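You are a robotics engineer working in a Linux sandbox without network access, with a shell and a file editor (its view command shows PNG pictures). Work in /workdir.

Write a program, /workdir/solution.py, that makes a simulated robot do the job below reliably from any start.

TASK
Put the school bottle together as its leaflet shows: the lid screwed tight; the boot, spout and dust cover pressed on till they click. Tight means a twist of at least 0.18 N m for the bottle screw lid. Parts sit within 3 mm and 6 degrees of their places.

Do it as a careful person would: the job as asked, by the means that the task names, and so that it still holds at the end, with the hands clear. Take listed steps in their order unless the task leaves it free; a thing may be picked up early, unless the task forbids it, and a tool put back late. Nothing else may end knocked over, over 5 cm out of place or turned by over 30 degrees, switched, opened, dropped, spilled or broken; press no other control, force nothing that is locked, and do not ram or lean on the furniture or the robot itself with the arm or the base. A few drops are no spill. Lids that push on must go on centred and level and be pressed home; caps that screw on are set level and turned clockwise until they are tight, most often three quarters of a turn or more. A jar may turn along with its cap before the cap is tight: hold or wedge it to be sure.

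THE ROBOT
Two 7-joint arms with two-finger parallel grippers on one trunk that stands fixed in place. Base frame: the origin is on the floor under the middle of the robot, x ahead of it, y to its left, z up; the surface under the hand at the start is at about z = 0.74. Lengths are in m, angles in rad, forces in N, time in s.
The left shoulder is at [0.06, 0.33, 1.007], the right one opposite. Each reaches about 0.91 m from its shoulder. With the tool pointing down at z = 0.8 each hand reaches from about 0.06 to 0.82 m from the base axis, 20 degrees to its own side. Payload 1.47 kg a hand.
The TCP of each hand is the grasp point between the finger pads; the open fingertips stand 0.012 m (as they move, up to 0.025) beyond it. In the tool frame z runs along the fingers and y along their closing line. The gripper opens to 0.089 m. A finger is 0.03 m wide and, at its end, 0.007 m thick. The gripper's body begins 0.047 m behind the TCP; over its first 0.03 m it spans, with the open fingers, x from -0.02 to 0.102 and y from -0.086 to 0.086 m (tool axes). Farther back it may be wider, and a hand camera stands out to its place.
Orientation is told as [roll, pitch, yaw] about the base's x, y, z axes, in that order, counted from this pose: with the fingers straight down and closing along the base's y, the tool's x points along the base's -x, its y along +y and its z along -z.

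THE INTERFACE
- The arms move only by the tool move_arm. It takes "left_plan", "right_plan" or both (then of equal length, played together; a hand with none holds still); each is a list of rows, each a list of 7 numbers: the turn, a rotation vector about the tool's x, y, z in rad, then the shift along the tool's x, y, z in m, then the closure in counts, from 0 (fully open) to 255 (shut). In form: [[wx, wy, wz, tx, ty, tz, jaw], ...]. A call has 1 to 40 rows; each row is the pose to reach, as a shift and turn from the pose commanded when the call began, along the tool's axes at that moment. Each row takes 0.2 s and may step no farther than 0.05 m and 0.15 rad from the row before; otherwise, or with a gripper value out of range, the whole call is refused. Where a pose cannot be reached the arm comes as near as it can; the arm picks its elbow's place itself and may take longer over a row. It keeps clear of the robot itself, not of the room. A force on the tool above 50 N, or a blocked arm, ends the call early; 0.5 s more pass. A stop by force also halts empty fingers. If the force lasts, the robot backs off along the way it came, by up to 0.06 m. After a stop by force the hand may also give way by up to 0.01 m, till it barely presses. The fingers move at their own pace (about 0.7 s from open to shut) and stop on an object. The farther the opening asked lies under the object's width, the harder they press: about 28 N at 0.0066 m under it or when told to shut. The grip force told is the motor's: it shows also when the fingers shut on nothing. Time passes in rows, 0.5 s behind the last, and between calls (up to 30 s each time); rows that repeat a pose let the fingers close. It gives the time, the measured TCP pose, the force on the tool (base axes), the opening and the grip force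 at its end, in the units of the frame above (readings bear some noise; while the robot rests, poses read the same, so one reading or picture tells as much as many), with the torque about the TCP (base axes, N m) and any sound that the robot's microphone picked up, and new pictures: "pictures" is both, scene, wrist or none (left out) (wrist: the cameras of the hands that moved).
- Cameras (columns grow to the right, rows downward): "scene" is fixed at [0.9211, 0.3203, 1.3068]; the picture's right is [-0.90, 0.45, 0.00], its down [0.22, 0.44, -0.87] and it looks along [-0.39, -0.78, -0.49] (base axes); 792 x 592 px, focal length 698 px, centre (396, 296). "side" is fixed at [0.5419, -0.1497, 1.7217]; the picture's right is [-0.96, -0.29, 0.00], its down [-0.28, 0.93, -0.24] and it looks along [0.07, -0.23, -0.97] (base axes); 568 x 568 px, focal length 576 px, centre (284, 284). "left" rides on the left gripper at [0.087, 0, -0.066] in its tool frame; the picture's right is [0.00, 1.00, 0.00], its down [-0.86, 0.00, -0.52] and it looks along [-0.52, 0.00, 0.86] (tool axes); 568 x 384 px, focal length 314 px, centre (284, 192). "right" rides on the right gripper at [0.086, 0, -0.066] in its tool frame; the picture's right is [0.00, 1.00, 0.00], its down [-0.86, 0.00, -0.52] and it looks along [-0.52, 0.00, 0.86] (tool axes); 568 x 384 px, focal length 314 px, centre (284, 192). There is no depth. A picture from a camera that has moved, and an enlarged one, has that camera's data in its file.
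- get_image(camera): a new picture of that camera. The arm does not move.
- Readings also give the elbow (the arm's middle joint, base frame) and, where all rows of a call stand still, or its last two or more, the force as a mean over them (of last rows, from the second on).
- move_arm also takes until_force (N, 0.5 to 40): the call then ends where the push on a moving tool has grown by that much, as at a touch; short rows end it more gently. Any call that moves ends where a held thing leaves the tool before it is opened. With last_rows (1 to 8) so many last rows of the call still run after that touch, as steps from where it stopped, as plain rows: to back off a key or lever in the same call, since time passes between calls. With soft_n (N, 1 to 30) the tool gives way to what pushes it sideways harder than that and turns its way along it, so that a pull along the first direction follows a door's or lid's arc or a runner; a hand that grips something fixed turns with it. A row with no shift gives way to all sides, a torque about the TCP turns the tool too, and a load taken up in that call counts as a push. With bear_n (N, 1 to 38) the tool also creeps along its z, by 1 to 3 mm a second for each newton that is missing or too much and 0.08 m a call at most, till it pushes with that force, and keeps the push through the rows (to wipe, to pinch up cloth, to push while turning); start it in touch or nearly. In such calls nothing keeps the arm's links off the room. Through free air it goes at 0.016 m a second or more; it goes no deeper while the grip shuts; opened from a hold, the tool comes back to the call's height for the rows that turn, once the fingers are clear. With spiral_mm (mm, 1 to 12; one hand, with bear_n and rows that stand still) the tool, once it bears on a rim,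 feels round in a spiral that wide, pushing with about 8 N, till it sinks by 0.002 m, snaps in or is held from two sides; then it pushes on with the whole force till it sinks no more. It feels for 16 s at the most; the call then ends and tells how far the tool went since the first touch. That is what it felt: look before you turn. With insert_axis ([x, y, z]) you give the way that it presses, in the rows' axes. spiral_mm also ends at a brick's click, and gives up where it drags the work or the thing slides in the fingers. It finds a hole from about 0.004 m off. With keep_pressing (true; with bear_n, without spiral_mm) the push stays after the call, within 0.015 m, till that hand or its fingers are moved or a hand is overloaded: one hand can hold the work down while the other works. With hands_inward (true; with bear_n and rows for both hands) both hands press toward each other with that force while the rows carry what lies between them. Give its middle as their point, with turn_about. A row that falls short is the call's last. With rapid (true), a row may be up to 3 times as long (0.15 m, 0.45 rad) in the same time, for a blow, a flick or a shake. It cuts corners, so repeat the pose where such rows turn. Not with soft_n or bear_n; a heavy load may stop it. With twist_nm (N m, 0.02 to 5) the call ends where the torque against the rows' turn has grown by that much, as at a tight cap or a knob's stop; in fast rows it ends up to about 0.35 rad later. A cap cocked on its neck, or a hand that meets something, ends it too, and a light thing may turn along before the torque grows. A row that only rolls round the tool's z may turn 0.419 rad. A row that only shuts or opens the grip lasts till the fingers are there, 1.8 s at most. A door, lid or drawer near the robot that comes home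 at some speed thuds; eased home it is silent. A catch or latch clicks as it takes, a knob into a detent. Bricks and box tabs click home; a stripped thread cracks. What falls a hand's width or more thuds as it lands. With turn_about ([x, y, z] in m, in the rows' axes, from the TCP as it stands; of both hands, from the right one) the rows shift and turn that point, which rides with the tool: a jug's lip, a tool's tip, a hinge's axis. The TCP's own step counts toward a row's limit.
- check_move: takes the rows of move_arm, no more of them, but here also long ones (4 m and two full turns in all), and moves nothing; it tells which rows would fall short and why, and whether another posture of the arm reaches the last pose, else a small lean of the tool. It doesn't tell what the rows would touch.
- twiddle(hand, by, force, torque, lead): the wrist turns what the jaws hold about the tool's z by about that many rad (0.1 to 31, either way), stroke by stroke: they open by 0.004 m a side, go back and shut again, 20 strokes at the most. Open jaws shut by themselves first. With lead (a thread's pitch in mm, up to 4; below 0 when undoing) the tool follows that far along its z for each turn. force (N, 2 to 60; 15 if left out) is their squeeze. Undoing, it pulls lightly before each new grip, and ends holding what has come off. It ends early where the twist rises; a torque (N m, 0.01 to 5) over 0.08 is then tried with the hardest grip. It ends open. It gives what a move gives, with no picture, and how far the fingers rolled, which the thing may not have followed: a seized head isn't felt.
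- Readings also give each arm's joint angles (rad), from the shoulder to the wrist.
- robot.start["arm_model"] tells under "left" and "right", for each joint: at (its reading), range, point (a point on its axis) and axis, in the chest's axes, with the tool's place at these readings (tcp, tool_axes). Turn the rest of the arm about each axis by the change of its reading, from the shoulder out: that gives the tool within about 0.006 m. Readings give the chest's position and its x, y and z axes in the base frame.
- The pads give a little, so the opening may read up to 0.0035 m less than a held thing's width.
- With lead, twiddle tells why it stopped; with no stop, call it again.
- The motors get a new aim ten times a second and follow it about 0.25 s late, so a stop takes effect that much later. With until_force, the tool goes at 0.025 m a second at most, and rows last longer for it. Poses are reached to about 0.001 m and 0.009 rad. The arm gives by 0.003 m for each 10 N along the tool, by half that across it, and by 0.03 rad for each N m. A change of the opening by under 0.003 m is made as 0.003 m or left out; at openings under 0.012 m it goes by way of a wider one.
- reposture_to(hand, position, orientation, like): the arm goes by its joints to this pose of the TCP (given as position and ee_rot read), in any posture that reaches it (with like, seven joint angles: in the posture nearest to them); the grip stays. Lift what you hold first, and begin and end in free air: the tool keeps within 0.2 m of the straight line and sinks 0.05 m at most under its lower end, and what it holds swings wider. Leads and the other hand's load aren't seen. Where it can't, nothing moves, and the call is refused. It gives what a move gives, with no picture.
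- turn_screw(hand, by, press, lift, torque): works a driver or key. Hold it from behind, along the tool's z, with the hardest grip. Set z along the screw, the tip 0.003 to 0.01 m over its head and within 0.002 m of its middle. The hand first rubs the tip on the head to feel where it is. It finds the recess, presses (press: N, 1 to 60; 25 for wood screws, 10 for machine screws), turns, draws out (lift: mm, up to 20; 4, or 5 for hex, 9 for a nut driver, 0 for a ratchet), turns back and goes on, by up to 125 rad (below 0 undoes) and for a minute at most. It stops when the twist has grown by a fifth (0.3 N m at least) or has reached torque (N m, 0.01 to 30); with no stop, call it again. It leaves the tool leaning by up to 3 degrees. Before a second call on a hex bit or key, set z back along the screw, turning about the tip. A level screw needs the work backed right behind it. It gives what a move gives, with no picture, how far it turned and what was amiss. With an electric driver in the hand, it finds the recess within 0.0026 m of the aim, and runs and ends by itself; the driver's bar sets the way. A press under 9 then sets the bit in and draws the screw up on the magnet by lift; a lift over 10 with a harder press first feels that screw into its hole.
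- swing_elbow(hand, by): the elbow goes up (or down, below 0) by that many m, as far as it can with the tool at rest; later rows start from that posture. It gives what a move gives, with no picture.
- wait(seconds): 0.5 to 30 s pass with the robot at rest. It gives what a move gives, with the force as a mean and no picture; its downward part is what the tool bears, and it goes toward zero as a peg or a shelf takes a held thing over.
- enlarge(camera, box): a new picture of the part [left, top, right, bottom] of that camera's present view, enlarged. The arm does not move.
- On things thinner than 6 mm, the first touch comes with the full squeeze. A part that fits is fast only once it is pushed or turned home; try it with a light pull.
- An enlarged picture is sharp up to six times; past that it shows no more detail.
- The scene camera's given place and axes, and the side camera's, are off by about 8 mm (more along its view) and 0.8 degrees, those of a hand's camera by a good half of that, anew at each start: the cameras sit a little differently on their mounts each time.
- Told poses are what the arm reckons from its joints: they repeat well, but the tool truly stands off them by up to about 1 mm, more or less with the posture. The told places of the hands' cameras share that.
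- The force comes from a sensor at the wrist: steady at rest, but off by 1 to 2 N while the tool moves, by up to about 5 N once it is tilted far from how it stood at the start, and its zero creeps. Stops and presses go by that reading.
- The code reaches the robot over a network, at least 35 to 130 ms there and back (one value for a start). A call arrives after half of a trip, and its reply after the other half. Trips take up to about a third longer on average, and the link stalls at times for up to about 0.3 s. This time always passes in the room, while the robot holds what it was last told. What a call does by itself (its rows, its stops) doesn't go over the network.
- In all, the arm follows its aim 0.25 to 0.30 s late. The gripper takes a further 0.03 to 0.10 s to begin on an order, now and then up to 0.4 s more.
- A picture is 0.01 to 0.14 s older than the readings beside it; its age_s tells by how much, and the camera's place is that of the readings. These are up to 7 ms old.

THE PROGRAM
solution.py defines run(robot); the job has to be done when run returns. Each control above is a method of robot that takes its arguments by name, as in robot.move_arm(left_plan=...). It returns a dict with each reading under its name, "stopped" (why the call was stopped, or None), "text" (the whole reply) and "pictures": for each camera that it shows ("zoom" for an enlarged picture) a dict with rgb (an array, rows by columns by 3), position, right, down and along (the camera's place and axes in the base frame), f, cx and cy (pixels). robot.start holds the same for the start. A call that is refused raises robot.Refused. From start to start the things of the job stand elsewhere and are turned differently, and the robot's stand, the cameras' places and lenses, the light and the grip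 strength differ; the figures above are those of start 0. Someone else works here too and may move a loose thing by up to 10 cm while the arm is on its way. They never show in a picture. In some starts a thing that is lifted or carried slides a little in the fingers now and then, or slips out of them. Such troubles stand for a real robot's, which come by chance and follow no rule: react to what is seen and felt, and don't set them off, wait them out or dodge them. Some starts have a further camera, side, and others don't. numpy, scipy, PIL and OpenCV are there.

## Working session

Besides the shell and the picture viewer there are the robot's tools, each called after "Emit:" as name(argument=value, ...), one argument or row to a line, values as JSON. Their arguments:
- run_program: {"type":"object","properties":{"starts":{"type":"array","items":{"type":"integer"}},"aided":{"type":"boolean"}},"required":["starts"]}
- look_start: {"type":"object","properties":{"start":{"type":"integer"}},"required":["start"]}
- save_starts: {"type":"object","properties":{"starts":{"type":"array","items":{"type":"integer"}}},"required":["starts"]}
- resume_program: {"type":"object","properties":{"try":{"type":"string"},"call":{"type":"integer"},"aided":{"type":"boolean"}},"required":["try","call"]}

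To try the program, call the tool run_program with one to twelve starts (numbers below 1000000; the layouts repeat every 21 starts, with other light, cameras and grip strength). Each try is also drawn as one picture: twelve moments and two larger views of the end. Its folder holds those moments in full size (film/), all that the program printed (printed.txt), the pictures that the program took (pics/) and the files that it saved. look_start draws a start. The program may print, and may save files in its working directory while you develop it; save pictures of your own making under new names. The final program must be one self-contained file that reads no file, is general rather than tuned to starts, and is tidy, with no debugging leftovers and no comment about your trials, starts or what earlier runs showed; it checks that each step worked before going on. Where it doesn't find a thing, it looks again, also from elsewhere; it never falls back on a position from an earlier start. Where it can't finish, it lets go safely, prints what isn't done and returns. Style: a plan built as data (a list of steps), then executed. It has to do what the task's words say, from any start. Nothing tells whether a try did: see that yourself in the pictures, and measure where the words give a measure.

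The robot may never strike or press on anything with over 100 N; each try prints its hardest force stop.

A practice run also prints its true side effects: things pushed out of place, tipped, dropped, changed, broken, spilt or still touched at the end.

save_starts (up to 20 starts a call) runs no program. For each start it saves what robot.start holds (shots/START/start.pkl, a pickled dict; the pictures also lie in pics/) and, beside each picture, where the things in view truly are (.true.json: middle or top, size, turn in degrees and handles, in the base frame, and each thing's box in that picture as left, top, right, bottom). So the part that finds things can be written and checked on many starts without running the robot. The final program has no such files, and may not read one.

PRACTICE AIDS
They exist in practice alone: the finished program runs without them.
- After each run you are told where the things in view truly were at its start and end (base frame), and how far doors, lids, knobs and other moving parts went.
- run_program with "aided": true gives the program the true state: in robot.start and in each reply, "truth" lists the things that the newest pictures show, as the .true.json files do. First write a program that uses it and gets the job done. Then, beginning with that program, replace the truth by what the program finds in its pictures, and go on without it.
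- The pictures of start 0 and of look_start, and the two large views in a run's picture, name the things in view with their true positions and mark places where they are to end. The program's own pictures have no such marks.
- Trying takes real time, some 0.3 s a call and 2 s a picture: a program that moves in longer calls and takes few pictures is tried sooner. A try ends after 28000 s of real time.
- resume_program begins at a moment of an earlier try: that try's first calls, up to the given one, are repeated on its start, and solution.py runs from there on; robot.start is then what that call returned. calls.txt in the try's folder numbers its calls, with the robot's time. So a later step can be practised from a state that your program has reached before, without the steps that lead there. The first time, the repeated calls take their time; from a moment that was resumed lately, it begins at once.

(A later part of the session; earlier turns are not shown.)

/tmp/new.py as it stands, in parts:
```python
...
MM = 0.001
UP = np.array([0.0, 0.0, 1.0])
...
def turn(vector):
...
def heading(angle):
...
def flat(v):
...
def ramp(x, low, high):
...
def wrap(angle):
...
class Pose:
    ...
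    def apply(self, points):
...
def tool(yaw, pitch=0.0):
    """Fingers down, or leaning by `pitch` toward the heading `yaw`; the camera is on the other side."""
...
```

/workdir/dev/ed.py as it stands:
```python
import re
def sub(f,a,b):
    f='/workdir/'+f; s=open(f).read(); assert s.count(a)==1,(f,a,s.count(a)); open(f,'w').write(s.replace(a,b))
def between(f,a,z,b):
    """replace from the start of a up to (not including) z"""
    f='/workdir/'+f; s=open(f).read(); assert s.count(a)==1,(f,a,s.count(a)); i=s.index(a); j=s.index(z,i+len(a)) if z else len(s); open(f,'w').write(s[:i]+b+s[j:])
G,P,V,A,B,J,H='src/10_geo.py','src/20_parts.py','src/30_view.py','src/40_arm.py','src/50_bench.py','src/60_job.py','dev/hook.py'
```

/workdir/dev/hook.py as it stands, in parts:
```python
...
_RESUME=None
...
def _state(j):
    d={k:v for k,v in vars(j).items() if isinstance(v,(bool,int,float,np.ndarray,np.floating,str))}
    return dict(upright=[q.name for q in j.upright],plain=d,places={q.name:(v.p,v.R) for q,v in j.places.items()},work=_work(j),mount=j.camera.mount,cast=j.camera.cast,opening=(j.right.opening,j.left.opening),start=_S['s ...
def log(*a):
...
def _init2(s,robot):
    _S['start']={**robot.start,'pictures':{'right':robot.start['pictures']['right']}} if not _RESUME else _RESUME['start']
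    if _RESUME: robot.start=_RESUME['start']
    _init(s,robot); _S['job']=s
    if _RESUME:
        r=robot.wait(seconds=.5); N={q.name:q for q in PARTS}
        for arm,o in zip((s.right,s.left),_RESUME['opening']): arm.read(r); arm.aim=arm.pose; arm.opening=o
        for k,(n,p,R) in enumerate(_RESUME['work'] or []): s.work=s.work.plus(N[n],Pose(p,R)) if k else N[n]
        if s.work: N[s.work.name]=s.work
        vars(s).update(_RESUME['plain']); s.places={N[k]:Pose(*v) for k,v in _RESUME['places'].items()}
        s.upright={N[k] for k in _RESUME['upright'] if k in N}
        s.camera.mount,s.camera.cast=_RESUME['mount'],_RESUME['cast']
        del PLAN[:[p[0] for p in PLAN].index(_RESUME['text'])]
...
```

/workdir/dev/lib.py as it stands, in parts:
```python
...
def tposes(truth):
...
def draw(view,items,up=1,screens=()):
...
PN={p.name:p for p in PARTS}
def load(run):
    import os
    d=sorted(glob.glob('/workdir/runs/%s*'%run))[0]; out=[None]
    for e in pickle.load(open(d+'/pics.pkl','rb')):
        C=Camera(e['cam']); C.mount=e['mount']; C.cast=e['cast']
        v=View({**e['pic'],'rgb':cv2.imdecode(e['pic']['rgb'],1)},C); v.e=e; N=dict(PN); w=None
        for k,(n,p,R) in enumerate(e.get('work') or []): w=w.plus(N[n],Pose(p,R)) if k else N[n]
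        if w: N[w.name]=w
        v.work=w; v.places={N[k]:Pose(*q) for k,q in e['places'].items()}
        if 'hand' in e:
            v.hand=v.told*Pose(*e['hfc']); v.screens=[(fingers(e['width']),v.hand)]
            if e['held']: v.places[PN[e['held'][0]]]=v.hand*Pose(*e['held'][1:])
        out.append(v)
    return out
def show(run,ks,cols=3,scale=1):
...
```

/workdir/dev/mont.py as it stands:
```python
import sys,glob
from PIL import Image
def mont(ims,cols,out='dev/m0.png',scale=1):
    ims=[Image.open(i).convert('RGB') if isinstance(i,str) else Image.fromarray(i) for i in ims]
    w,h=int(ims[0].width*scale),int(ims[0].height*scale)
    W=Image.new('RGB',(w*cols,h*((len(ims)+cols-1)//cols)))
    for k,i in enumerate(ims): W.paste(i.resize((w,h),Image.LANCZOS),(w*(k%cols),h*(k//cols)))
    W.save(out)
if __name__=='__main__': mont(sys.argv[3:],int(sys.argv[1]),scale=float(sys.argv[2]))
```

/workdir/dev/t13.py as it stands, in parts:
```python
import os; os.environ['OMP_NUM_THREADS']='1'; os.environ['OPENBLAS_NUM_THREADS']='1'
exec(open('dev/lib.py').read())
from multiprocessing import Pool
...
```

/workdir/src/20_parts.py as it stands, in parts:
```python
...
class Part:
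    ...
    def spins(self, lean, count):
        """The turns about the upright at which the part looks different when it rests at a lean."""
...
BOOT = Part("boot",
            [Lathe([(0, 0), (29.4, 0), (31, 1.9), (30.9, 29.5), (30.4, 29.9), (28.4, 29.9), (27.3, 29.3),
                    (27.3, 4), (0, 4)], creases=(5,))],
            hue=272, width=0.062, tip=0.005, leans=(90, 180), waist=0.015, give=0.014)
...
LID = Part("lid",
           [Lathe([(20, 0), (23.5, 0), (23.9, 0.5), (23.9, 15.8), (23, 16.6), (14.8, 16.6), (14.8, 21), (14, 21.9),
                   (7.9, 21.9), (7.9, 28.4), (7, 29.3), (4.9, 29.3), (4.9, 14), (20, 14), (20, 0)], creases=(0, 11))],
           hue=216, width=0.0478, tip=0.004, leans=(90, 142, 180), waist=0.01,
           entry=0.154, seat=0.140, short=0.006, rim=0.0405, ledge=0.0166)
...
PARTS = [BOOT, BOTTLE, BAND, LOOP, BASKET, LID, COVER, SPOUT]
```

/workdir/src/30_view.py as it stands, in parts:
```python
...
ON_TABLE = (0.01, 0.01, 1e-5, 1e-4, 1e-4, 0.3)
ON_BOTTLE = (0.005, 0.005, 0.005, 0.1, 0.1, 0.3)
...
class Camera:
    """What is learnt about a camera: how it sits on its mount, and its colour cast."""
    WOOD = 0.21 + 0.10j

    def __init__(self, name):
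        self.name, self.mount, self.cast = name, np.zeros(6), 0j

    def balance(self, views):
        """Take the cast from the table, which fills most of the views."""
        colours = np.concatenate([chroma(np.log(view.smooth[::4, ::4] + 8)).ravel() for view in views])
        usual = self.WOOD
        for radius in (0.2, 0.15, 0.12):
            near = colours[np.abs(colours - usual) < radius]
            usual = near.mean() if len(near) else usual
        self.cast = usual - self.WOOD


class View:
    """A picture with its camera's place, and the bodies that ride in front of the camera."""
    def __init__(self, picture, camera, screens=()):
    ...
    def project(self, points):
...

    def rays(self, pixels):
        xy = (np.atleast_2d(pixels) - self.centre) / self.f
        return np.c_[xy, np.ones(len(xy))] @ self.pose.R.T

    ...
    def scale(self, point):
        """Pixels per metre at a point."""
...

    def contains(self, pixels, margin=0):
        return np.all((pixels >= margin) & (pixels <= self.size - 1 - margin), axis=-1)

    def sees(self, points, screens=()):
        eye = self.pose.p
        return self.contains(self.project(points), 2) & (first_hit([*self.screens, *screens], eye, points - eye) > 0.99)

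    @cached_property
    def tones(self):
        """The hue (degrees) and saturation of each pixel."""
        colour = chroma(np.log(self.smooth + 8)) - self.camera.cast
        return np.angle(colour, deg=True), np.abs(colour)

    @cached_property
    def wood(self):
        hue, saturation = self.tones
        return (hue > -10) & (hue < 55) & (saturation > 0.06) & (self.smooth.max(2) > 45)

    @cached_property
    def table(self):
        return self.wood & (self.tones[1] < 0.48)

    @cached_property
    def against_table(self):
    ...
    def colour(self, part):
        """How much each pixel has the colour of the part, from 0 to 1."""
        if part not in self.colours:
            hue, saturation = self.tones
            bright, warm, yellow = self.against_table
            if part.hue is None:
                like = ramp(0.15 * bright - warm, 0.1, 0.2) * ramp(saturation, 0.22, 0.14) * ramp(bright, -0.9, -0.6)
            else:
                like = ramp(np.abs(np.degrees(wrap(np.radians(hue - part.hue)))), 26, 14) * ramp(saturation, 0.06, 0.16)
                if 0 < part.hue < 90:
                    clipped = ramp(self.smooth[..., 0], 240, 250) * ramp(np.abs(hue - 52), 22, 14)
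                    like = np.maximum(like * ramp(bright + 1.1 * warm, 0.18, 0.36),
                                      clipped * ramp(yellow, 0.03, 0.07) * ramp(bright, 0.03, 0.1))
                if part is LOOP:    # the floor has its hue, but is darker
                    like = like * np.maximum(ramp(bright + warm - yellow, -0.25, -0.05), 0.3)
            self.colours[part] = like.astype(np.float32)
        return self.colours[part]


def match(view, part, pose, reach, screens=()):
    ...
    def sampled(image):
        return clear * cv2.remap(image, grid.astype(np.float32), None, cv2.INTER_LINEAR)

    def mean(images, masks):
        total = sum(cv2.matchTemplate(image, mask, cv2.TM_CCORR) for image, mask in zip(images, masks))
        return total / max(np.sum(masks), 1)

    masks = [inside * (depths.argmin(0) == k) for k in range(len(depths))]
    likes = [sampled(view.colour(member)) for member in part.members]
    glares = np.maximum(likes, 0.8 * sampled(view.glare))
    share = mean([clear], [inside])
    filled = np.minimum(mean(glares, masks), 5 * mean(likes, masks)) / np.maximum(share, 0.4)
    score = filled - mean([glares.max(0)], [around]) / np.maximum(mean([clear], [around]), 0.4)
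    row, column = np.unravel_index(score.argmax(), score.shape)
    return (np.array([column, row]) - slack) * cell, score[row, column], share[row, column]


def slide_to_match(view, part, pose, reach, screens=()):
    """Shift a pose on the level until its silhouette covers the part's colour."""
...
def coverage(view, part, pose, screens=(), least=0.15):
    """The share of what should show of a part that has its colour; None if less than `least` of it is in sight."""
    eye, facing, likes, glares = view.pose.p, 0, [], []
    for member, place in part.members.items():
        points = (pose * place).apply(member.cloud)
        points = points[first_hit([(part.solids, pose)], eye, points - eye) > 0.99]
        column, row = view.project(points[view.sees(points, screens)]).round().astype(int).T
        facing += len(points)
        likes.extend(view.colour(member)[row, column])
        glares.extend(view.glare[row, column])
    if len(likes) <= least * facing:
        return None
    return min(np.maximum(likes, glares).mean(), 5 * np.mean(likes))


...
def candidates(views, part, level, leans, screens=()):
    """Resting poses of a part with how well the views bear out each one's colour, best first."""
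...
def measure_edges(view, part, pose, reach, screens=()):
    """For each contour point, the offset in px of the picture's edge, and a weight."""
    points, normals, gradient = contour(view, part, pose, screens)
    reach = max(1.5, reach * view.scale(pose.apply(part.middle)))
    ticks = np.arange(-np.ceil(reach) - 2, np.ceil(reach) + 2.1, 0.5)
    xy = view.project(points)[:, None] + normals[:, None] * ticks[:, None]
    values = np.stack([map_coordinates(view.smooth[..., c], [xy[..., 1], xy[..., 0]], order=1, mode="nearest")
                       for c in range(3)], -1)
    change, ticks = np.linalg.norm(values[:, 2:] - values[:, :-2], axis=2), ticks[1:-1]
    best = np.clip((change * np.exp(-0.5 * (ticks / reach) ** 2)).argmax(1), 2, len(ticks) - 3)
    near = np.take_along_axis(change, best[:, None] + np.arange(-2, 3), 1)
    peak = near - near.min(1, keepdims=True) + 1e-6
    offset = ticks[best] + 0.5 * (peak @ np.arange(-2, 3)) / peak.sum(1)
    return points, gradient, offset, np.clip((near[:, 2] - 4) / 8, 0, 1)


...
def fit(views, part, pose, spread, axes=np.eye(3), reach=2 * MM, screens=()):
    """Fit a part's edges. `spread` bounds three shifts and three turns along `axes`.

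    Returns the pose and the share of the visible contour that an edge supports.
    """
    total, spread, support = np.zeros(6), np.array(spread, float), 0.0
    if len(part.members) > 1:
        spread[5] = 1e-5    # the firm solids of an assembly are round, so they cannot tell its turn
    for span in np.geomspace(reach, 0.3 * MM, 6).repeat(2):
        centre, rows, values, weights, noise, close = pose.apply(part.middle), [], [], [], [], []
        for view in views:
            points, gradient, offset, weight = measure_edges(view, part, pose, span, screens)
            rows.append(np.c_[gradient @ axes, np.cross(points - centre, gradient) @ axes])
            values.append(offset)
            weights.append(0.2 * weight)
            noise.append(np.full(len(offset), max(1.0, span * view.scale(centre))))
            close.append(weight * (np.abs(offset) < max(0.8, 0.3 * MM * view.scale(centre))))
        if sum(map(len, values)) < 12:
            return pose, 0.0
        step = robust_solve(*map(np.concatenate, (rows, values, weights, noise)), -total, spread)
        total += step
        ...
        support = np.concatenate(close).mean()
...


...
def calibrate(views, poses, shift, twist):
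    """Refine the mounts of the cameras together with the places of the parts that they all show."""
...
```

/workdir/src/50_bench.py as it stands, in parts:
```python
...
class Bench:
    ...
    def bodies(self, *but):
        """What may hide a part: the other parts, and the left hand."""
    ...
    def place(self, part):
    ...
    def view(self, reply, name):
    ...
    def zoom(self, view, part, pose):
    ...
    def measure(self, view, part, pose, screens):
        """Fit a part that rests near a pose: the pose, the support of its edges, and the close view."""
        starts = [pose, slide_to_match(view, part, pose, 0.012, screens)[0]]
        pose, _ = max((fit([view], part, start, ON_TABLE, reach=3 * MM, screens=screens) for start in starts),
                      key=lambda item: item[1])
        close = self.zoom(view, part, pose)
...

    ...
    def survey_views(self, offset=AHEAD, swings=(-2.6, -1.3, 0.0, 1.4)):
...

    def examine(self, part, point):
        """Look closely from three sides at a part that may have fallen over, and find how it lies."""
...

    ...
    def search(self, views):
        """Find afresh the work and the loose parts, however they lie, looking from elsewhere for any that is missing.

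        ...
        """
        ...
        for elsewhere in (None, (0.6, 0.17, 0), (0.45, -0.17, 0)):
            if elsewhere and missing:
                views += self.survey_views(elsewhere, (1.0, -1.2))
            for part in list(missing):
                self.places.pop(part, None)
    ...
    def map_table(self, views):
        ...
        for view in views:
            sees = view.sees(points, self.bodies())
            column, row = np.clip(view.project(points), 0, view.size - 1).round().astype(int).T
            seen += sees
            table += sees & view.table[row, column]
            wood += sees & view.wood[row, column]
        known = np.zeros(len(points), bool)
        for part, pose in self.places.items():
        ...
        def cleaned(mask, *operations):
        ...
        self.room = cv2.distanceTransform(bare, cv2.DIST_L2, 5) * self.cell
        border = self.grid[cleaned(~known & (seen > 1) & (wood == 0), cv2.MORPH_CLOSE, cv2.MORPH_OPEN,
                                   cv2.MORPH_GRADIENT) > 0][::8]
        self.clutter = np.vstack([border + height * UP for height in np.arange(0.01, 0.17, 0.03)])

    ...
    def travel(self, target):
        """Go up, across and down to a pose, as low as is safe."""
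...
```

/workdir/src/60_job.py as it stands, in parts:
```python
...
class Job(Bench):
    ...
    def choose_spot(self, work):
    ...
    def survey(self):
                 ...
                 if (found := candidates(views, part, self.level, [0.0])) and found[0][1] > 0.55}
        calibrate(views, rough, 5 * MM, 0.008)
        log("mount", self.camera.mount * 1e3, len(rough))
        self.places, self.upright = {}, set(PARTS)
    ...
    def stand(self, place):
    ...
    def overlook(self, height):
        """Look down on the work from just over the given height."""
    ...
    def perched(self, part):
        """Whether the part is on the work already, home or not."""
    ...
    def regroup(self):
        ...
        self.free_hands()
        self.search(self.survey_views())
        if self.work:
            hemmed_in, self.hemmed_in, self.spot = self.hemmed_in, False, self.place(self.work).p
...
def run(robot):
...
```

View /workdir/dev/m0.png

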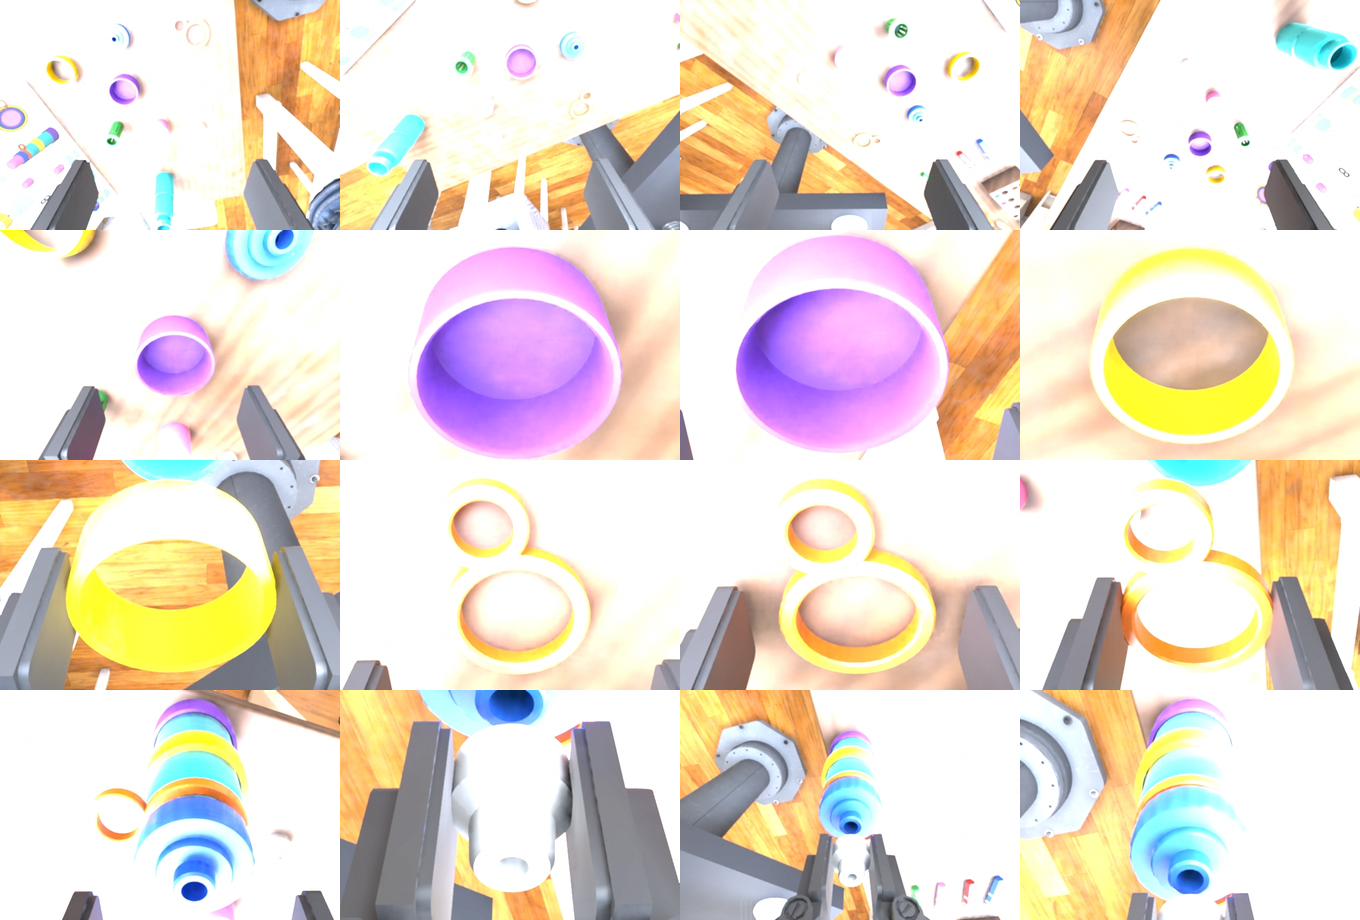

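```bash
cd /workdir; cp -r src dev/src_066; cd dev; python - <<'F'
from ed import *
sub(V,'''    @cached_property
    def glare(self):
        """How much each pixel looks like a face that the light has bleached."""
''','''    @cached_property
    def burnt(self):
        """The pixels that are white from too much light, and so could show anything."""
        return (self.smooth.min(2) > 248).astype(np.float32)

    @cached_property
    def glare(self):
        """How much each pixel looks like a face that the light has bleached."""
''')
sub(V,'''    glares = np.maximum(likes, 0.8 * sampled(view.glare))
    share = mean([clear], [inside])
    filled = np.minimum(mean(glares, masks), 5 * mean(likes, masks)) / np.maximum(share, 0.4)
    score = filled - mean([glares.max(0)], [around]) / np.maximum(mean([clear], [around]), 0.4)
''','''    glares, burnt = np.maximum(likes, 0.8 * sampled(view.glare)), sampled(view.burnt)
    share = mean([clear], [inside])
    filled = np.minimum(mean(np.maximum(glares, 0.8 * burnt), masks), 5 * mean(likes, masks)) / np.maximum(share, 0.4)
    score = filled - mean([glares.max(0) * (1 - burnt)], [around]) / np.maximum(mean([clear], [around]), 0.4)
''')
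sub(V,'''        glares.extend(view.glare[row, column])''','''        glares.extend(np.maximum(view.glare[row, column], view.burnt[row, column]))''')
sub(V,'''    return points, gradient, offset, np.clip((near[:, 2] - 4) / 8, 0, 1)''','''    shows = values.min((1, 2), initial=255) < 248
    return points[shows], gradient[shows], offset[shows], np.clip((near[shows, 2] - 4) / 8, 0, 1)''')
F
cd ..; cat > dev/t17.py <<'F'
import sys; sys.path.insert(0,'dev')
from lib import *
V=load('061_start0')
for v in V[1:]: v.camera.cast=0j
for k in range(6,len(V)-1):
    v,z=V[k],V[k+1]
    if v.e['kind']!='right' or z.e['kind']!='zoom': continue
    if V[k+2 if k+2<len(V) else k].e['kind']=='zoom': z=V[k+2]
    # the part in the middle of the zoom
    part=min((p for p in z.places if not(z.e['held'] and p.name==z.e['held'][0])),key=lambda p:np.linalg.norm(z.project(z.places[p].apply(p.middle))-z.size/2))
    pose=z.places[part]; scr=[(p.solids,q) for p,q in z.places.items() if p is not part]
    p0,s0=fit([v],part,pose,ON_TABLE,reach=3*MM,screens=scr); p1,s1=fit([z],part,p0,ON_TABLE,reach=1.2*MM,screens=scr)
    sl,sc=slide_to_match(v,part,pose,.012,scr); p2,s2=fit([v],part,sl,ON_TABLE,reach=3*MM,screens=scr)
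    d=lambda p:np.linalg.norm(p.p-p1.p)*1e3
    cap=[d(fit([v],part,p1+r*heading(a),ON_TABLE,reach=3*MM,screens=scr)[0])<1.5 for r in(.004,.008) for a in(0,1.6,3.1,4.7)]
    print(k,part.name[-8:].ljust(8),'sup %.2f %.2f cov %.2f | slide %.2f off %.1f fit %.1f sup %.2f'%(s0,s1,coverage(v,part,p1,scr) or -1,sc,d(sl),d(p2),s2),sum(cap[:4]),sum(cap[4:]),'held cov %.2f'%(coverage(v,PN[v.e['held'][0]],v.places[PN[v.e['held'][0]]]) or -1) if v.e['held'] else '')
F
python dev/t17.py; sed -n '/def view/,/return view/p' src/50_bench.py | head -3; grep -n "Camera(\|camera.name\|\.name" src/[35]*.py | head -20
```

```text
6 boot     sup 0.25 0.25 cov 0.62 | slide 0.70 off 8.5 fit 8.9 sup 0.26 3 1 
8 boot     sup 0.16 0.17 cov 0.64 | slide 0.55 off 25.5 fit 35.2 sup 0.14 1 1 
10 boot     sup 0.25 0.21 cov 0.64 | slide 0.73 off 8.7 fit 5.8 sup 0.27 2 1 
12 boot     sup 0.25 0.29 cov 0.68 | slide 0.73 off 15.6 fit 8.3 sup 0.24 1 1 
14 boot     sup 0.33 0.24 cov 0.98 | slide 0.54 off 9.6 fit 6.2 sup 0.36 4 0 
16 bottle   sup 0.48 0.75 cov 0.86 | slide 0.93 off 1.3 fit 0.9 sup 0.48 4 2 
18 bottle   sup 0.46 0.56 cov 0.90 | slide 0.96 off 0.6 fit 0.3 sup 0.46 4 2 
20 boot     sup 0.42 0.50 cov 0.62 | slide 0.68 off 9.5 fit 1.8 sup 0.52 4 4 held cov 0.89
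24 bottle   sup 0.58 0.64 cov 0.97 | slide 0.92 off 1.0 fit 0.3 sup 0.58 4 2 
26 d bottle sup 0.63 0.85 cov 0.91 | slide 0.85 off 0.2 fit 0.3 sup 0.63 4 1 
28 d bottle sup 0.64 0.62 cov 0.87 | slide 0.89 off 0.1 fit 0.3 sup 0.64 4 2 
30 rip band sup 0.51 0.89 cov 0.80 | slide 0.79 off 1.9 fit 0.2 sup 0.51 4 3 
32 rip band sup 0.46 0.76 cov 0.94 | slide 0.79 off 2.2 fit 0.6 sup 0.46 4 2 
34 d bottle sup 0.55 0.56 cov 0.97 | slide 0.56 off 0.5 fit 0.1 sup 0.55 4 2 held cov 1.00
38 rip band sup 0.37 0.54 cov 0.55 | slide 0.52 off 0.5 fit 0.5 sup 0.37 2 0 
40 rry loop sup 0.58 0.80 cov 0.61 | slide 0.59 off 0.3 fit 0.1 sup 0.58 4 2 
42 rry loop sup 0.60 0.83 cov 0.84 | slide 0.74 off 0.3 fit 0.1 sup 0.60 4 1 
44 d bottle sup 0.34 0.63 cov 0.90 | slide 0.66 off 0.9 fit 0.8 sup 0.34 3 0 held cov 0.90
48 d bottle sup 0.54 0.59 cov 0.72 | slide 0.54 off 1.0 fit 0.4 sup 0.54 4 4 
50 t basket sup 0.48 0.90 cov 0.55 | slide 0.59 off 7.5 fit 9.4 sup 0.34 4 1 
52 t basket sup 0.70 0.91 cov 0.62 | slide 0.65 off 3.0 fit 0.3 sup 0.70 4 1 
54 d bottle sup 0.35 0.53 cov 0.70 | slide 0.44 off 0.8 fit 1.0 sup 0.35 2 0 held cov 0.64
58 d bottle sup 0.62 0.70 cov 0.78 | slide 0.39 off 1.1 fit 0.1 sup 0.62 4 0 
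60 lid      sup 0.66 0.82 cov 0.18 | slide 0.35 off 22.1 fit 25.4 sup 0.14 4 1 
62 lid      sup 0.86 0.94 cov 0.41 | slide 0.37 off 31.1 fit 32.3 sup 0.23 4 0 
64 d bottle sup 0.76 0.70 cov 0.84 | slide 0.69 off 0.9 fit 0.3 sup 0.76 2 0 held cov 0.94
68 d bottle sup 0.53 0.61 cov 0.85 | slide 0.70 off 1.8 fit 0.1 sup 0.53 4 0 
70 d bottle sup 0.48 0.59 cov 0.91 | slide 0.74 off 0.3 fit 0.3 sup 0.48 4 1 
72 d bottle sup 0.40 0.33 cov 0.53 | slide 0.47 off 1.7 fit 0.6 sup 0.40 4 0 
74 d bottle sup 0.34 0.31 cov 0.44 | slide 0.36 off 6.0 fit 7.1 sup 0.30 3 1 
76 spout    sup 0.47 0.89 cov 0.96 | slide 1.00 off 4.7 fit 0.5 sup 0.47 4 2 
78 spout    sup 0.66 0.83 cov 0.96 | slide 0.99 off 27.3 fit 17.8 sup 0.69 4 2 
80 d bottle sup 0.53 0.65 cov 0.78 | slide 0.35 off 2.6 fit 0.1 sup 0.53 4 0 held cov 0.95
83 d bottle sup 0.54 0.64 cov 0.79 | slide 0.30 off 3.7 fit 0.1 sup 0.54 4 0 held cov 0.94
87 d bottle sup 0.56 0.64 cov 0.80 | slide 0.41 off 3.0 fit 0.2 sup 0.56 4 0 
89 d bottle sup 0.53 0.67 cov 0.81 | slide 0.42 off 3.6 fit 0.2 sup 0.53 4 0 
91 d bottle sup 0.53 0.65 cov 0.80 | slide 0.39 off 10.5 fit 4.8 sup 0.28 4 2 
93 st cover sup 0.57 0.91 cov 0.79 | slide 0.70 off 1.7 fit 0.2 sup 0.57 4 4 
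95 st cover sup 0.70 0.86 cov 0.77 | slide 0.66 off 0.5 fit 0.2 sup 0.70 4 2 
97 d bottle sup 0.50 0.64 cov 0.78 | slide 0.60 off 2.0 fit 0.4 sup 0.50 2 1 held cov 0.89
101 d bottle sup 0.57 0.63 cov 0.89 | slide 0.69 off 2.0 fit 0.4 sup 0.57 4 1 
103 d bottle sup 0.51 0.61 cov 0.90 | slide 0.71 off 0.4 fit 0.1 sup 0.51 4 1 
    def view(self, reply, name):
        view = View(reply["pictures"][name], self.camera)
        view.hand = view.told * self.hand_from_camera
src/30_view.py:20:        self.name, self.mount, self.cast = name, np.zeros(6), 0j
src/50_bench.py:12:        self.camera = Camera("right")
src/50_bench.py:33:            raise Retry(f"the {part.name} has not been found")
src/50_bench.py:70:            raise Retry(f"the {part.name} is not where it was")
src/50_bench.py:81:                    raise Retry(f"the {part.name} is not where it was")
src/50_bench.py:108:            raise Retry(f"the {part.name} is not where it was")
```

```bash
cd /workdir; grep -E "mount|locate boot|closed boot|stand" runs/061_start0/log.txt | cut -c1-150; python - <<'F'
import sys; sys.path.insert(0,'dev')
from lib import *
V=load('061_start0'); ims=[]
for k in (6,8,10,12,14,60):
    v,z=V[k],V[k+1]; part=BOOT if k<20 else LID; pose=z.places[part]
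    p0,s0=fit([v],part,pose,ON_TABLE,reach=3*MM); p1,s1=fit([z],part,p0,ON_TABLE,reach=1.2*MM)
    ims.append(draw(z,[(part,p1)])); print(k,z.camera.mount*1e3,z.e['level'])
mont(ims,3,scale=.8)
F
```

```text
 14/4   mount [-3.6 -1.9 -11.0 -1.8 6.4 3.1]
 24/5   == stand the boot on the clear spot [-1.68 -0.81 1.72 2.20 0.97 1.05 1.73]
 30/7   locate boot [632.3 -438.5 739.6] 1.00 0.70 T[628 -436 740] tilt 0
 35/9   locate boot [635.4 -435.9 739.6] 1.00 0.67 T[628 -436 740] tilt 0
 37/9   closed boot 0.0474 11.40 [1.60 -0.90 2.30] [-2.53 -1.00 2.11 1.68 0.98 1.06 1.24]
 42/9   stand [0.11 0.55 0.10] 0.0466 [-1.86 -0.72 2.00 2.23 0.96 0.83 1.12]
 59/15  mount [-1.6 -2.9 1.5 -1.8 6.4 3.1] [0.89 0.90 0.86]
 59/15  locate boot [510.8 -263.7 739.6] 0 0 T[510 -264 740] tilt 0
 80/22  locate boot [509.3 -262.4 739.6] 1.00 0.78 T[510 -264 740] tilt 0
315/73     ! stopped in row 8 (right hand): the torque grew by the amount asked; the commanded pose is now the measured one [-1.72 -0.14 1.85 2.17 0.1
6 [ -3.6   -1.92 -10.97  -1.76   6.41   3.1 ] 0.7396330901930099
8 [ -3.6   -1.92 -10.97  -1.76   6.41   3.1 ] 0.7396330901930099
10 [ -3.6   -1.92 -10.97  -1.76   6.41   3.1 ] 0.7396330901930099
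12 [ -3.6   -1.92 -10.97  -1.76   6.41   3.1 ] 0.7396330901930099
14 [ -3.6   -1.92 -10.97  -1.76   6.41   3.1 ] 0.7396330901930099
60 [-1.65 -2.94  1.52 -1.76  6.41  3.1 ] 0.7396330901930099
```

View /workdir/dev/m0.png

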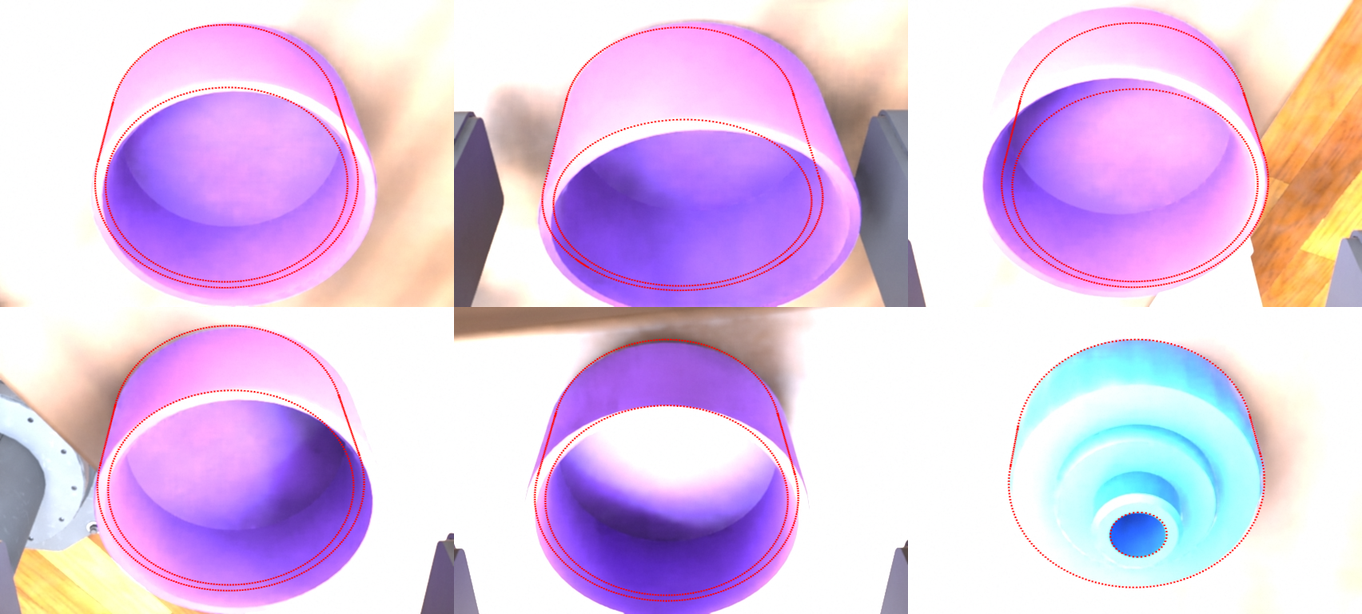

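```bash
cd /workdir/dev; python - <<'F'
from ed import *
sub(V,'''    shows = values.min((1, 2), initial=255) < 248
    return points[shows], gradient[shows], offset[shows], np.clip((near[shows, 2] - 4) / 8, 0, 1)''','''    return points, gradient, offset, np.clip((near[:, 2] - 4) / 8, 0, 1)''')
sub(V,'''            close.append(weight * (np.abs(offset) < max(0.8, 0.3 * MM * view.scale(centre))))
''','''            close.append(np.maximum(weight * (np.abs(offset) < max(0.8, 0.3 * MM * view.scale(centre))),
                                    0.3 * view.burnt[view.pixels(points)]))
''')
sub(V,'''    def rays(self, pixels):''','''    def pixels(self, points):
        """The rows and columns nearest to where the points show."""
        return tuple(np.clip(self.project(points), 0, self.size - 1).round().astype(int).T[::-1])

    def rays(self, pixels):''')
sub(V,'''        column, row = view.project(points[view.sees(points, screens)]).round().astype(int).T
        facing += len(points)
        likes.extend(view.colour(member)[row, column])
        glares.extend(np.maximum(view.glare[row, column], view.burnt[row, column]))
''','''        pixels = view.pixels(points[view.sees(points, screens)])
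        facing += len(points)
        likes.extend(view.colour(member)[pixels])
        glares.extend(np.maximum(view.glare[pixels], view.burnt[pixels]))
''')
sub(V,'''    """What is learnt about a camera: how it sits on its mount, and its colour cast."""''','''    """What is learnt about a camera: how it sits on its mount, its colour cast, and whether the light dazzles it."""''')
sub(V,'''    def __init__(self, name):
        self.name, self.mount, self.cast = name, np.zeros(6), 0j
''','''    def __init__(self):
        self.mount, self.cast, self.dazzled = np.zeros(6), 0j, False
''')
sub(V,'''        """Take the cast from the table, which fills most of the views."""
''','''        """Take the cast from the table, which fills most of the views, unless it is burnt out."""
        self.dazzled = np.mean([view.burnt.mean() for view in views]) > 0.3
        if self.dazzled:
            return
''')
sub(V,'''                like = ramp(np.abs(np.degrees(wrap(np.radians(hue - part.hue)))), 26, 14) * ramp(saturation, 0.06, 0.16)
''','''                off = np.abs(np.degrees(wrap(np.radians(hue - part.hue))))
                like = ramp(off - 20 * self.camera.dazzled, 26, 14) * ramp(saturation, 0.06, 0.16)
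''')
sub(B,'''        self.camera = Camera("right")
''','''        self.camera, self.scene_camera = Camera(), Camera()
''')
sub(B,'''        starts = [pose, slide_to_match(view, part, pose, 0.012, screens)[0]]
''','''        starts = [pose, slide_to_match(view, part, pose, 0.012, screens)[0]]
        starts += [pose + 0.007 * heading(k * np.pi / 3) for k in range(6) if self.camera.dazzled]
''')
sub(B,'''    def examine(self, part, point):''','''    def scene_view(self):
        """The view of the fixed camera, which stands in for the survey if the hand's camera is dazzled."""
        self.travel(self.right.rest)
        return View(self.robot.get_image(camera="scene")["pictures"]["scene"], self.scene_camera)

    def align(self, view, poses):
        """Shift a view's camera so that it shows the parts where they are known to stand."""
        gaps = [pose.p - other.p for part, pose in poses.items()
                for other, _ in candidates([view], part, self.level, [0.0])[:1]]
        gaps = [gap for gap in gaps if np.linalg.norm(gap) < 0.05]
        if gaps:
            view.camera.mount[:3] += np.median(gaps, axis=0) @ view.told.R

    def examine(self, part, point):''')
sub(B,'''            if elsewhere and missing:
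                views += self.survey_views(elsewhere, (1.0, -1.2))
''','''            if elsewhere and missing:
                views += [self.scene_view()] if self.camera.dazzled else self.survey_views(elsewhere, (1.0, -1.2))
''')
sub(B,'''            sees = view.sees(points, self.bodies())
            column, row = np.clip(view.project(points), 0, view.size - 1).round().astype(int).T
            seen += sees
            table += sees & view.table[row, column]
            wood += sees & view.wood[row, column]
''','''            sees, pixels = view.sees(points, self.bodies()), view.pixels(points)
            seen += sees
            table += sees & view.table[pixels]
            wood += sees & view.wood[pixels]
''')
sub(B,'''        border = self.grid[cleaned(~known & (seen > 1) & (wood == 0), cv2.MORPH_CLOSE, cv2.MORPH_OPEN,
                                   cv2.MORPH_GRADIENT) > 0][::8]
''','''        unknown = ~known & (seen >= min(2, len(views))) & (wood == 0)
        border = self.grid[cleaned(unknown, cv2.MORPH_CLOSE, cv2.MORPH_OPEN, cv2.MORPH_GRADIENT) > 0][::8]
''')
sub(J,'''        calibrate(views, rough, 5 * MM, 0.008)
''','''        if self.camera.dazzled:
            views = [self.scene_view()]
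            self.align(views[0], rough)
        else:
            calibrate(views, rough, 5 * MM, 0.008)
''')
sub(J,'''        self.search(self.survey_views())
''','''        self.search([self.scene_view()] if self.camera.dazzled else self.survey_views())
''')
sub('dev/lib.py',"C=Camera(e['cam']);","C=Camera(); C.dazzled=run.endswith('_start0');")
sub(H,"s.camera.mount,s.camera.cast=_RESUME['mount'],_RESUME['cast']","s.camera.mount,s.camera.cast=_RESUME['mount'],_RESUME['cast']; s.camera.dazzled,s.scene_camera.mount=_RESUME.get('dz',(False,np.zeros(6)))")
sub(H,"return dict(upright=","return dict(dz=(j.camera.dazzled,j.scene_camera.mount),upright=")
F
cd ..; cat > dev/t18.py <<'F'
import sys; sys.path.insert(0,'dev')
from lib import *
V=load('061_start0'); st=pickle.load(open('runs/061_start0/states.pkl','rb'))[0]
class R: start=st['start']; Refused=Exception
j=Job(R); j.left.pose=Pose(j.left.shoulder+[.3,-.08,.08],tool(.5))
T=tposes(V[5].e['read']['truth'])
for v in V[1:5]: v.camera=j.camera
V[5].camera=j.scene_camera; V[5].screens=[]
j.park_left=lambda:0; j.survey_views=lambda *a:V[1:5]; j.scene_view=lambda:V[5]
log=lambda *a:print(*[x.name if isinstance(x,Part) else (x.p-T[a[1]].p)*1e3 if isinstance(x,Pose) else x for x in a])
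t=time.time(); j.survey(); print(time.time()-t,j.scene_camera.mount*1e3); j.choose_spot(BOOT)
for p in PARTS:
    c=candidates(V[1:5],p,.74,[0.]); print(p.name,c and (c[0][1],(c[0][0].p-T[p].p)*1e3))
im=np.dstack([np.clip(j.room*2000,0,255).astype(np.uint8)]*3)
for c in j.clutter: im[tuple(((c-j.grid[0,0])[:2]/j.cell).round().astype(int))]=(255,0,0)
im[tuple(((j.spot-j.grid[0,0])[:2]/j.cell).round().astype(int))]=(0,0,255)
mont([draw(V[5],list(j.places.items())),cv2.resize(im[::-1,::-1],None,fx=3,fy=3,interpolation=0)],2,scale=.8)
F
python dev/t18.py
```

```text
16.08349633216858 [-11.24   4.46  -8.     0.     0.     0.  ]
boot (np.float32(0.73471135), array([2.97, 2.67, 0.  ]))
bottle (np.float64(0.7943170912125531), array([3.04, 3.51, 0.  ]))
grip band (np.float32(0.65737265), array([3.87, 0.66, 0.  ]))
carry loop (np.float64(0.6161903283175301), array([ 193.23, -251.56,    0.  ]))
fruit basket (np.float32(0.7024957), array([ 3.45, -0.24,  0.  ]))
lid (np.float64(0.6444051613410314), array([ -84.42, -198.36,    0.  ]))
dust cover (np.float64(0.5421226223309835), array([-271.46, -308.76,    0.  ]))
spout (np.float32(0.9024414), array([  73.28, -216.65,    0.  ]))
```

View /workdir/dev/m0.png

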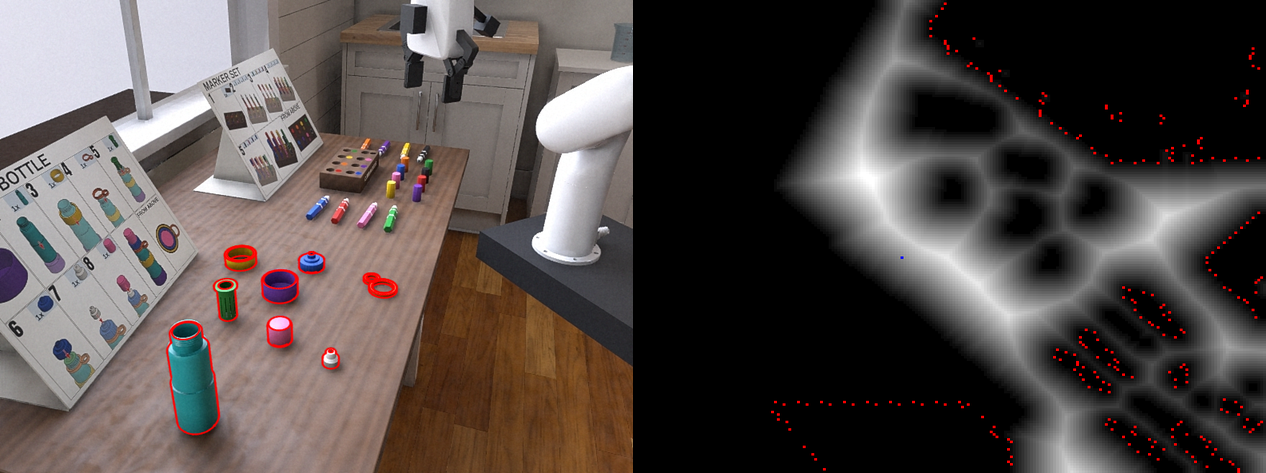

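```bash
cd /workdir; dev/build.sh
```

```text
 1790 91036 solution.py
```

Emit:
run_program(
  starts=[0],
)

```text
start 0: the program ran to its end; ended at 731 s after 424 calls; force stops 0; side effects: none; picture: runs/066_start0/film.png
truly, at the start (base frame, m): bottle boot middle [0.628, -0.436, 0.755], turned -120.0 degrees; grip band middle [0.656, -0.562, 0.751], turned -36.0 degrees; carry loop middle [0.463, -0.378, 0.744], turned -85.0 degrees; fruit basket insert middle [0.731, -0.411, 0.771], turned -61.0 degrees; school bottle middle [0.835, -0.219, 0.813], turned -171.0 degrees; bottle screw lid middle [0.542, -0.491, 0.755], turned -123.0 degrees; drinking spout middle [0.631, -0.238, 0.752], turned -135.0 degrees; dust cover middle [0.677, -0.321, 0.757], turned -164.0 degrees; green felt marker middle [0.302, -0.588, 0.748], turned -41.0 degrees; pink felt marker middle [0.338, -0.624, 0.748], turned -48.0 degrees; red felt marker middle [0.383, -0.668, 0.748], turned -43.0 degrees; purple marker cap middle [0.194, -0.648, 0.759], turned -45.0 degrees; yellow marker cap middle [0.238, -0.691, 0.759], turned -45.0 degrees; blue felt marker middle [0.419, -0.705, 0.748], turned -49.0 degrees; red marker cap middle [0.154, -0.687, 0.759], turned -45.0 degrees; pink marker cap middle [0.198, -0.731, 0.759], turned -45.0 degrees
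truly, at the end (base frame, m): bottle boot middle [0.527, -0.272, 0.755], turned -106.0 degrees; grip band middle [0.527, -0.272, 0.825], turned -5.0 degrees; carry loop middle [0.518, -0.375, 0.744], turned -85.0 degrees; fruit basket insert middle [0.731, -0.411, 0.771], turned -61.0 degrees; school bottle middle [0.527, -0.272, 0.818], turned -172.0 degrees; bottle screw lid middle [0.542, -0.491, 0.755], turned -123.0 degrees; drinking spout middle [0.631, -0.238, 0.752], turned -135.0 degrees; dust cover middle [0.677, -0.321, 0.757], turned -164.0 degrees; green felt marker middle [0.302, -0.588, 0.748], turned -41.0 degrees; packed supply bin middle [0.673, 0.43, 0.906], turned -51.0 degrees; pink felt marker middle [0.338, -0.624, 0.748], turned -48.0 degrees; red felt marker middle [0.383, -0.668, 0.748], turned -43.0 degrees; backpack middle [0.632, 0.379, 0.796], turned 135.0 degrees
lay the carry loop round the neck: the carry loop is not where it was
lay the carry loop round the neck: the carry loop is not in its place
lay the carry loop round the neck: the carry loop is not in its place
lay the carry loop round the neck: the carry loop is not in its place
lay the carry loop round the neck: the carry loop is not in its place
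lay the carry loop round the neck: the carry loop is not in its place
lay the carry loop round the neck: the carry loop is not in its place
lay the carry loop round the neck: the carry loop is not in its place
not done: lay the carry loop round the neck; hang the fruit basket in the mouth; set the lid on the neck; hold the bottle and screw the lid tight; let go of the bottle; set the spout on the lid; press the spout home; set the dust cover over the spout; press the dust cover home; take the hands clear
```

```bash
cd /workdir; grep -vE '  press|pushed|either' runs/066_start0/log.txt | head -75 | cut -c1-150
```

```text
  0/0   == find the parts and a clear spot [-1.05 -0.65 0.44 2.37 0.26 1.38 2.40]
 20/5   mount [0.00 0.00 0.00 0.00 0.00 0.00] 7
 20/5   search boot [629.7 -432.4 740.0] 0.65
 20/5   search bottle [839.4 -216.0 740.0] 0.68
 20/5   search grip band [657.1 -560.0 740.0] 0.59
 20/5   search carry loop [462.2 -361.1 740.0] 0.61
 20/5   search fruit basket [732.8 -410.0 740.0] 0.70
 20/5   search lid [541.6 -487.1 740.0] 0.73
 20/5   search dust cover [679.3 -317.5 740.0] 0.66
 20/5   search spout [633.6 -234.0 740.0] 0.64
 20/5   == feel the height of the table [-1.50 -0.93 0.80 2.10 0.62 1.74 2.32]
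 20/5   spot [0.53 -0.27 0.74] 0.0904
 24/5   table -0.0004
 25/5   == stand the boot on the clear spot [-1.78 -0.80 1.78 2.14 0.95 1.04 1.75]
 25/5   spot [0.53 -0.27 0.74] 0.0904
 25/5   grasp boot -2.40 [0.00 0.00 0.00] 0.0000
 30/7   locate boot [631.1 -434.4 739.6] 0.94 0.54
 35/9   locate boot [632.0 -432.2 739.6] 0.98 0.33
 39/9   closed boot 0.0474 14.40 [-0.3 -0.3 3.2] [-2.47 -1.06 2.03 1.69 1.06 1.11 1.80]
 43/9   stand [0.57 -0.19 -0.20] 0.0466 [-1.88 -0.86 1.94 2.15 1.07 0.94 1.73]
 45/9   == check the camera against the boot [-1.82 -0.81 1.83 2.15 0.98 1.01 1.77]
 60/15  mount [-0.66 -2.59 1.43 -0.00 0.00 0.00] [0.77 0.78 0.76]
 60/15  locate boot [527.7 -273.9 739.6] 0 0
 60/15  == set the bottle in the boot [-2.37 -0.28 2.48 2.23 0.27 0.71 -2.29]
 60/15  grasp bottle 0.20 [-0.00 0.42 0.00] 0.44
 66/17  locate bottle [836.3 -219.0 739.6] 0.84 0.59
 71/19  locate bottle [835.7 -219.3 739.6] 0.92 0.55
 75/19  closed bottle 0.0366 27.90 [-0.20 -0.30 0.00] [-2.65 -1.05 2.38 0.98 0.90 0.95 -0.60]
 82/21  load bottle 0.49 0.95
 83/22  locate boot [527.7 -273.7 739.6] 0.97 0.73
 87/22  lowered bottle [0.58 0.46 1.08] [-0.10 0.30 0.70] 0.0366
 90/23  there boot 0.85
 97/25  inspect bottle [527.8 -272.6 739.6] 0.66 off [-0.29 -0.10 0.00] 0.0016 0.58 0.97
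 97/25  == press the bottle into the boot [-1.83 -0.14 1.92 2.10 0.16 1.00 -0.35]
100/27  locate assembled bottle [527.8 -272.5 739.6] 0.93 0.69
112/27     ! heard: snap [-1.89 -0.23 1.96 2.14 0.28 0.93 -0.44]
119/29  inspect bottle [528.0 -272.7 739.6] 0.58 off [-0.60 -0.11 0.00] 0.0044 0.58 1.00
119/29  == slide the grip band down the bottle [-1.79 -0.15 1.88 2.11 0.17 1.00 -0.36]
119/29  grasp grip band 2.40 [0.00 0.00 0.00] 0.0217
125/31  locate grip band [657.7 -562.9 739.6] 0.92 0.71
130/33  locate grip band [658.0 -563.0 739.6] 0.96 0.67
131/33  closed grip band 0.0588 28.20 [0.20 0.10 0.10] [-3.0 -0.9 2.5 1.4 0.7 1.0 -2.8]
138/35  load grip band 0.67 1.00
139/36  locate assembled bottle [528.2 -272.7 739.6] 0.93 0.64
144/36  lowered grip band [-0.6 -0.1 48.1] [0.30 0.00 0.00] 0.0588
166/37  there assembled bottle 0.92
172/39  inspect grip band [528.5 -272.3 739.6] 0.66 off [0.03 0.05 -0.00] 0.0039 0.75 0.98
172/39  == lay the carry loop round the neck [-2.14 -0.08 2.24 2.10 0.07 0.99 -2.51]
172/39  grasp carry loop 1.72 [0.00 0.00 0.00] 0.0287
178/41  locate carry loop [463.4 -366.9 739.6] 0.70 0.71
183/43  locate carry loop [479.0 -382.5 739.6] 0.0796 0.32
183/43  RETRY the carry loop is not where it was
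187/43  untwisted [-1.07 -0.66 0.64 2.14 0.37 1.56 2.60]
188/44  search assembled bottle [527.1 -267.5 739.6] 0.66
188/44  search carry loop [517.6 -359.0 739.6] 0.63
188/44  search fruit basket [732.6 -410.5 739.6] 0.70
188/44  search lid [541.4 -487.7 739.6] 0.72
188/44  search dust cover [679.1 -318.0 739.6] 0.67
188/44  search spout [633.5 -234.2 739.6] 0.68
192/45  perched carry loop 0.71
197/47  inspect carry loop [528.2 -272.3 739.6] 0.64 off [0.79 0.90 0.00] 0.0012 0.24 0.45
200/48  perched carry loop 0.72
203/50  locate assembled bottle [528.0 -272.4 739.6] 0.84 0.68
214/52  inspect carry loop [528.0 -272.4 739.6] 0.62 off [1.30 -1.10 -0.00] 0.0022 0.25 0.43
214/52  RETRY the carry loop is not in its place
219/53  search assembled bottle [526.9 -267.6 739.6] 0.65
219/53  search carry loop [517.7 -359.0 739.6] 0.63
219/53  search fruit basket [732.6 -410.5 739.6] 0.70
219/53  search lid [541.3 -487.6 739.6] 0.73
219/53  search dust cover [679.1 -317.9 739.6] 0.67
219/53  search spout [633.5 -234.2 739.6] 0.67
223/54  perched carry loop 0.69
228/56  inspect carry loop [528.0 -272.4 739.6] 0.56 off [2.40 -1.35 0.00] 0.0010 0.20 0.47
232/57  perched carry loop 0.73
237/59  locate assembled bottle [528.3 -272.5 739.6] 0.88 0.59
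```

```bash
cd /workdir/dev; python - <<'F'
from ed import *
between(J,'''    def perched(self, part):''','''    def put_on''','''    def perched(self, part):
        """Whether the part is on the work already, home or not. If it was seen elsewhere, its colour is no proof."""
        if part in self.upright and part in self.places:
            return False
        view, foot = self.overlook(max(self.work.height, part.entry + part.height)), self.place(self.work)
        poses = [Pose(foot.p + height * UP, turn(spin * UP))
                 for height in np.arange(part.seat, part.entry + 0.004, 0.003) for spin in part.spins(0, 24)]
        screens = self.bodies(part)
        pose, share = max(((pose, coverage(view, part, pose, screens) or 0) for pose in poses), key=lambda item: item[1])
        log("perched", part, share)
        if share < 0.45:
            return False
        if np.linalg.norm(flat(self.places.get(part, pose).p - foot.p)) > 0.03:
            log("  edges", fit([self.zoom(view, part, pose)], part, pose, ON_BOTTLE, reach=3 * MM, screens=screens)[1])
            if fit([self.zoom(view, part, pose)], part, pose, ON_BOTTLE, reach=3 * MM, screens=screens)[1] < 0.4:
                return False
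        self.places[part] = pose
        return True

''')
F
cd ..; dev/build.sh
```

```text
 1796 91474 solution.py
```

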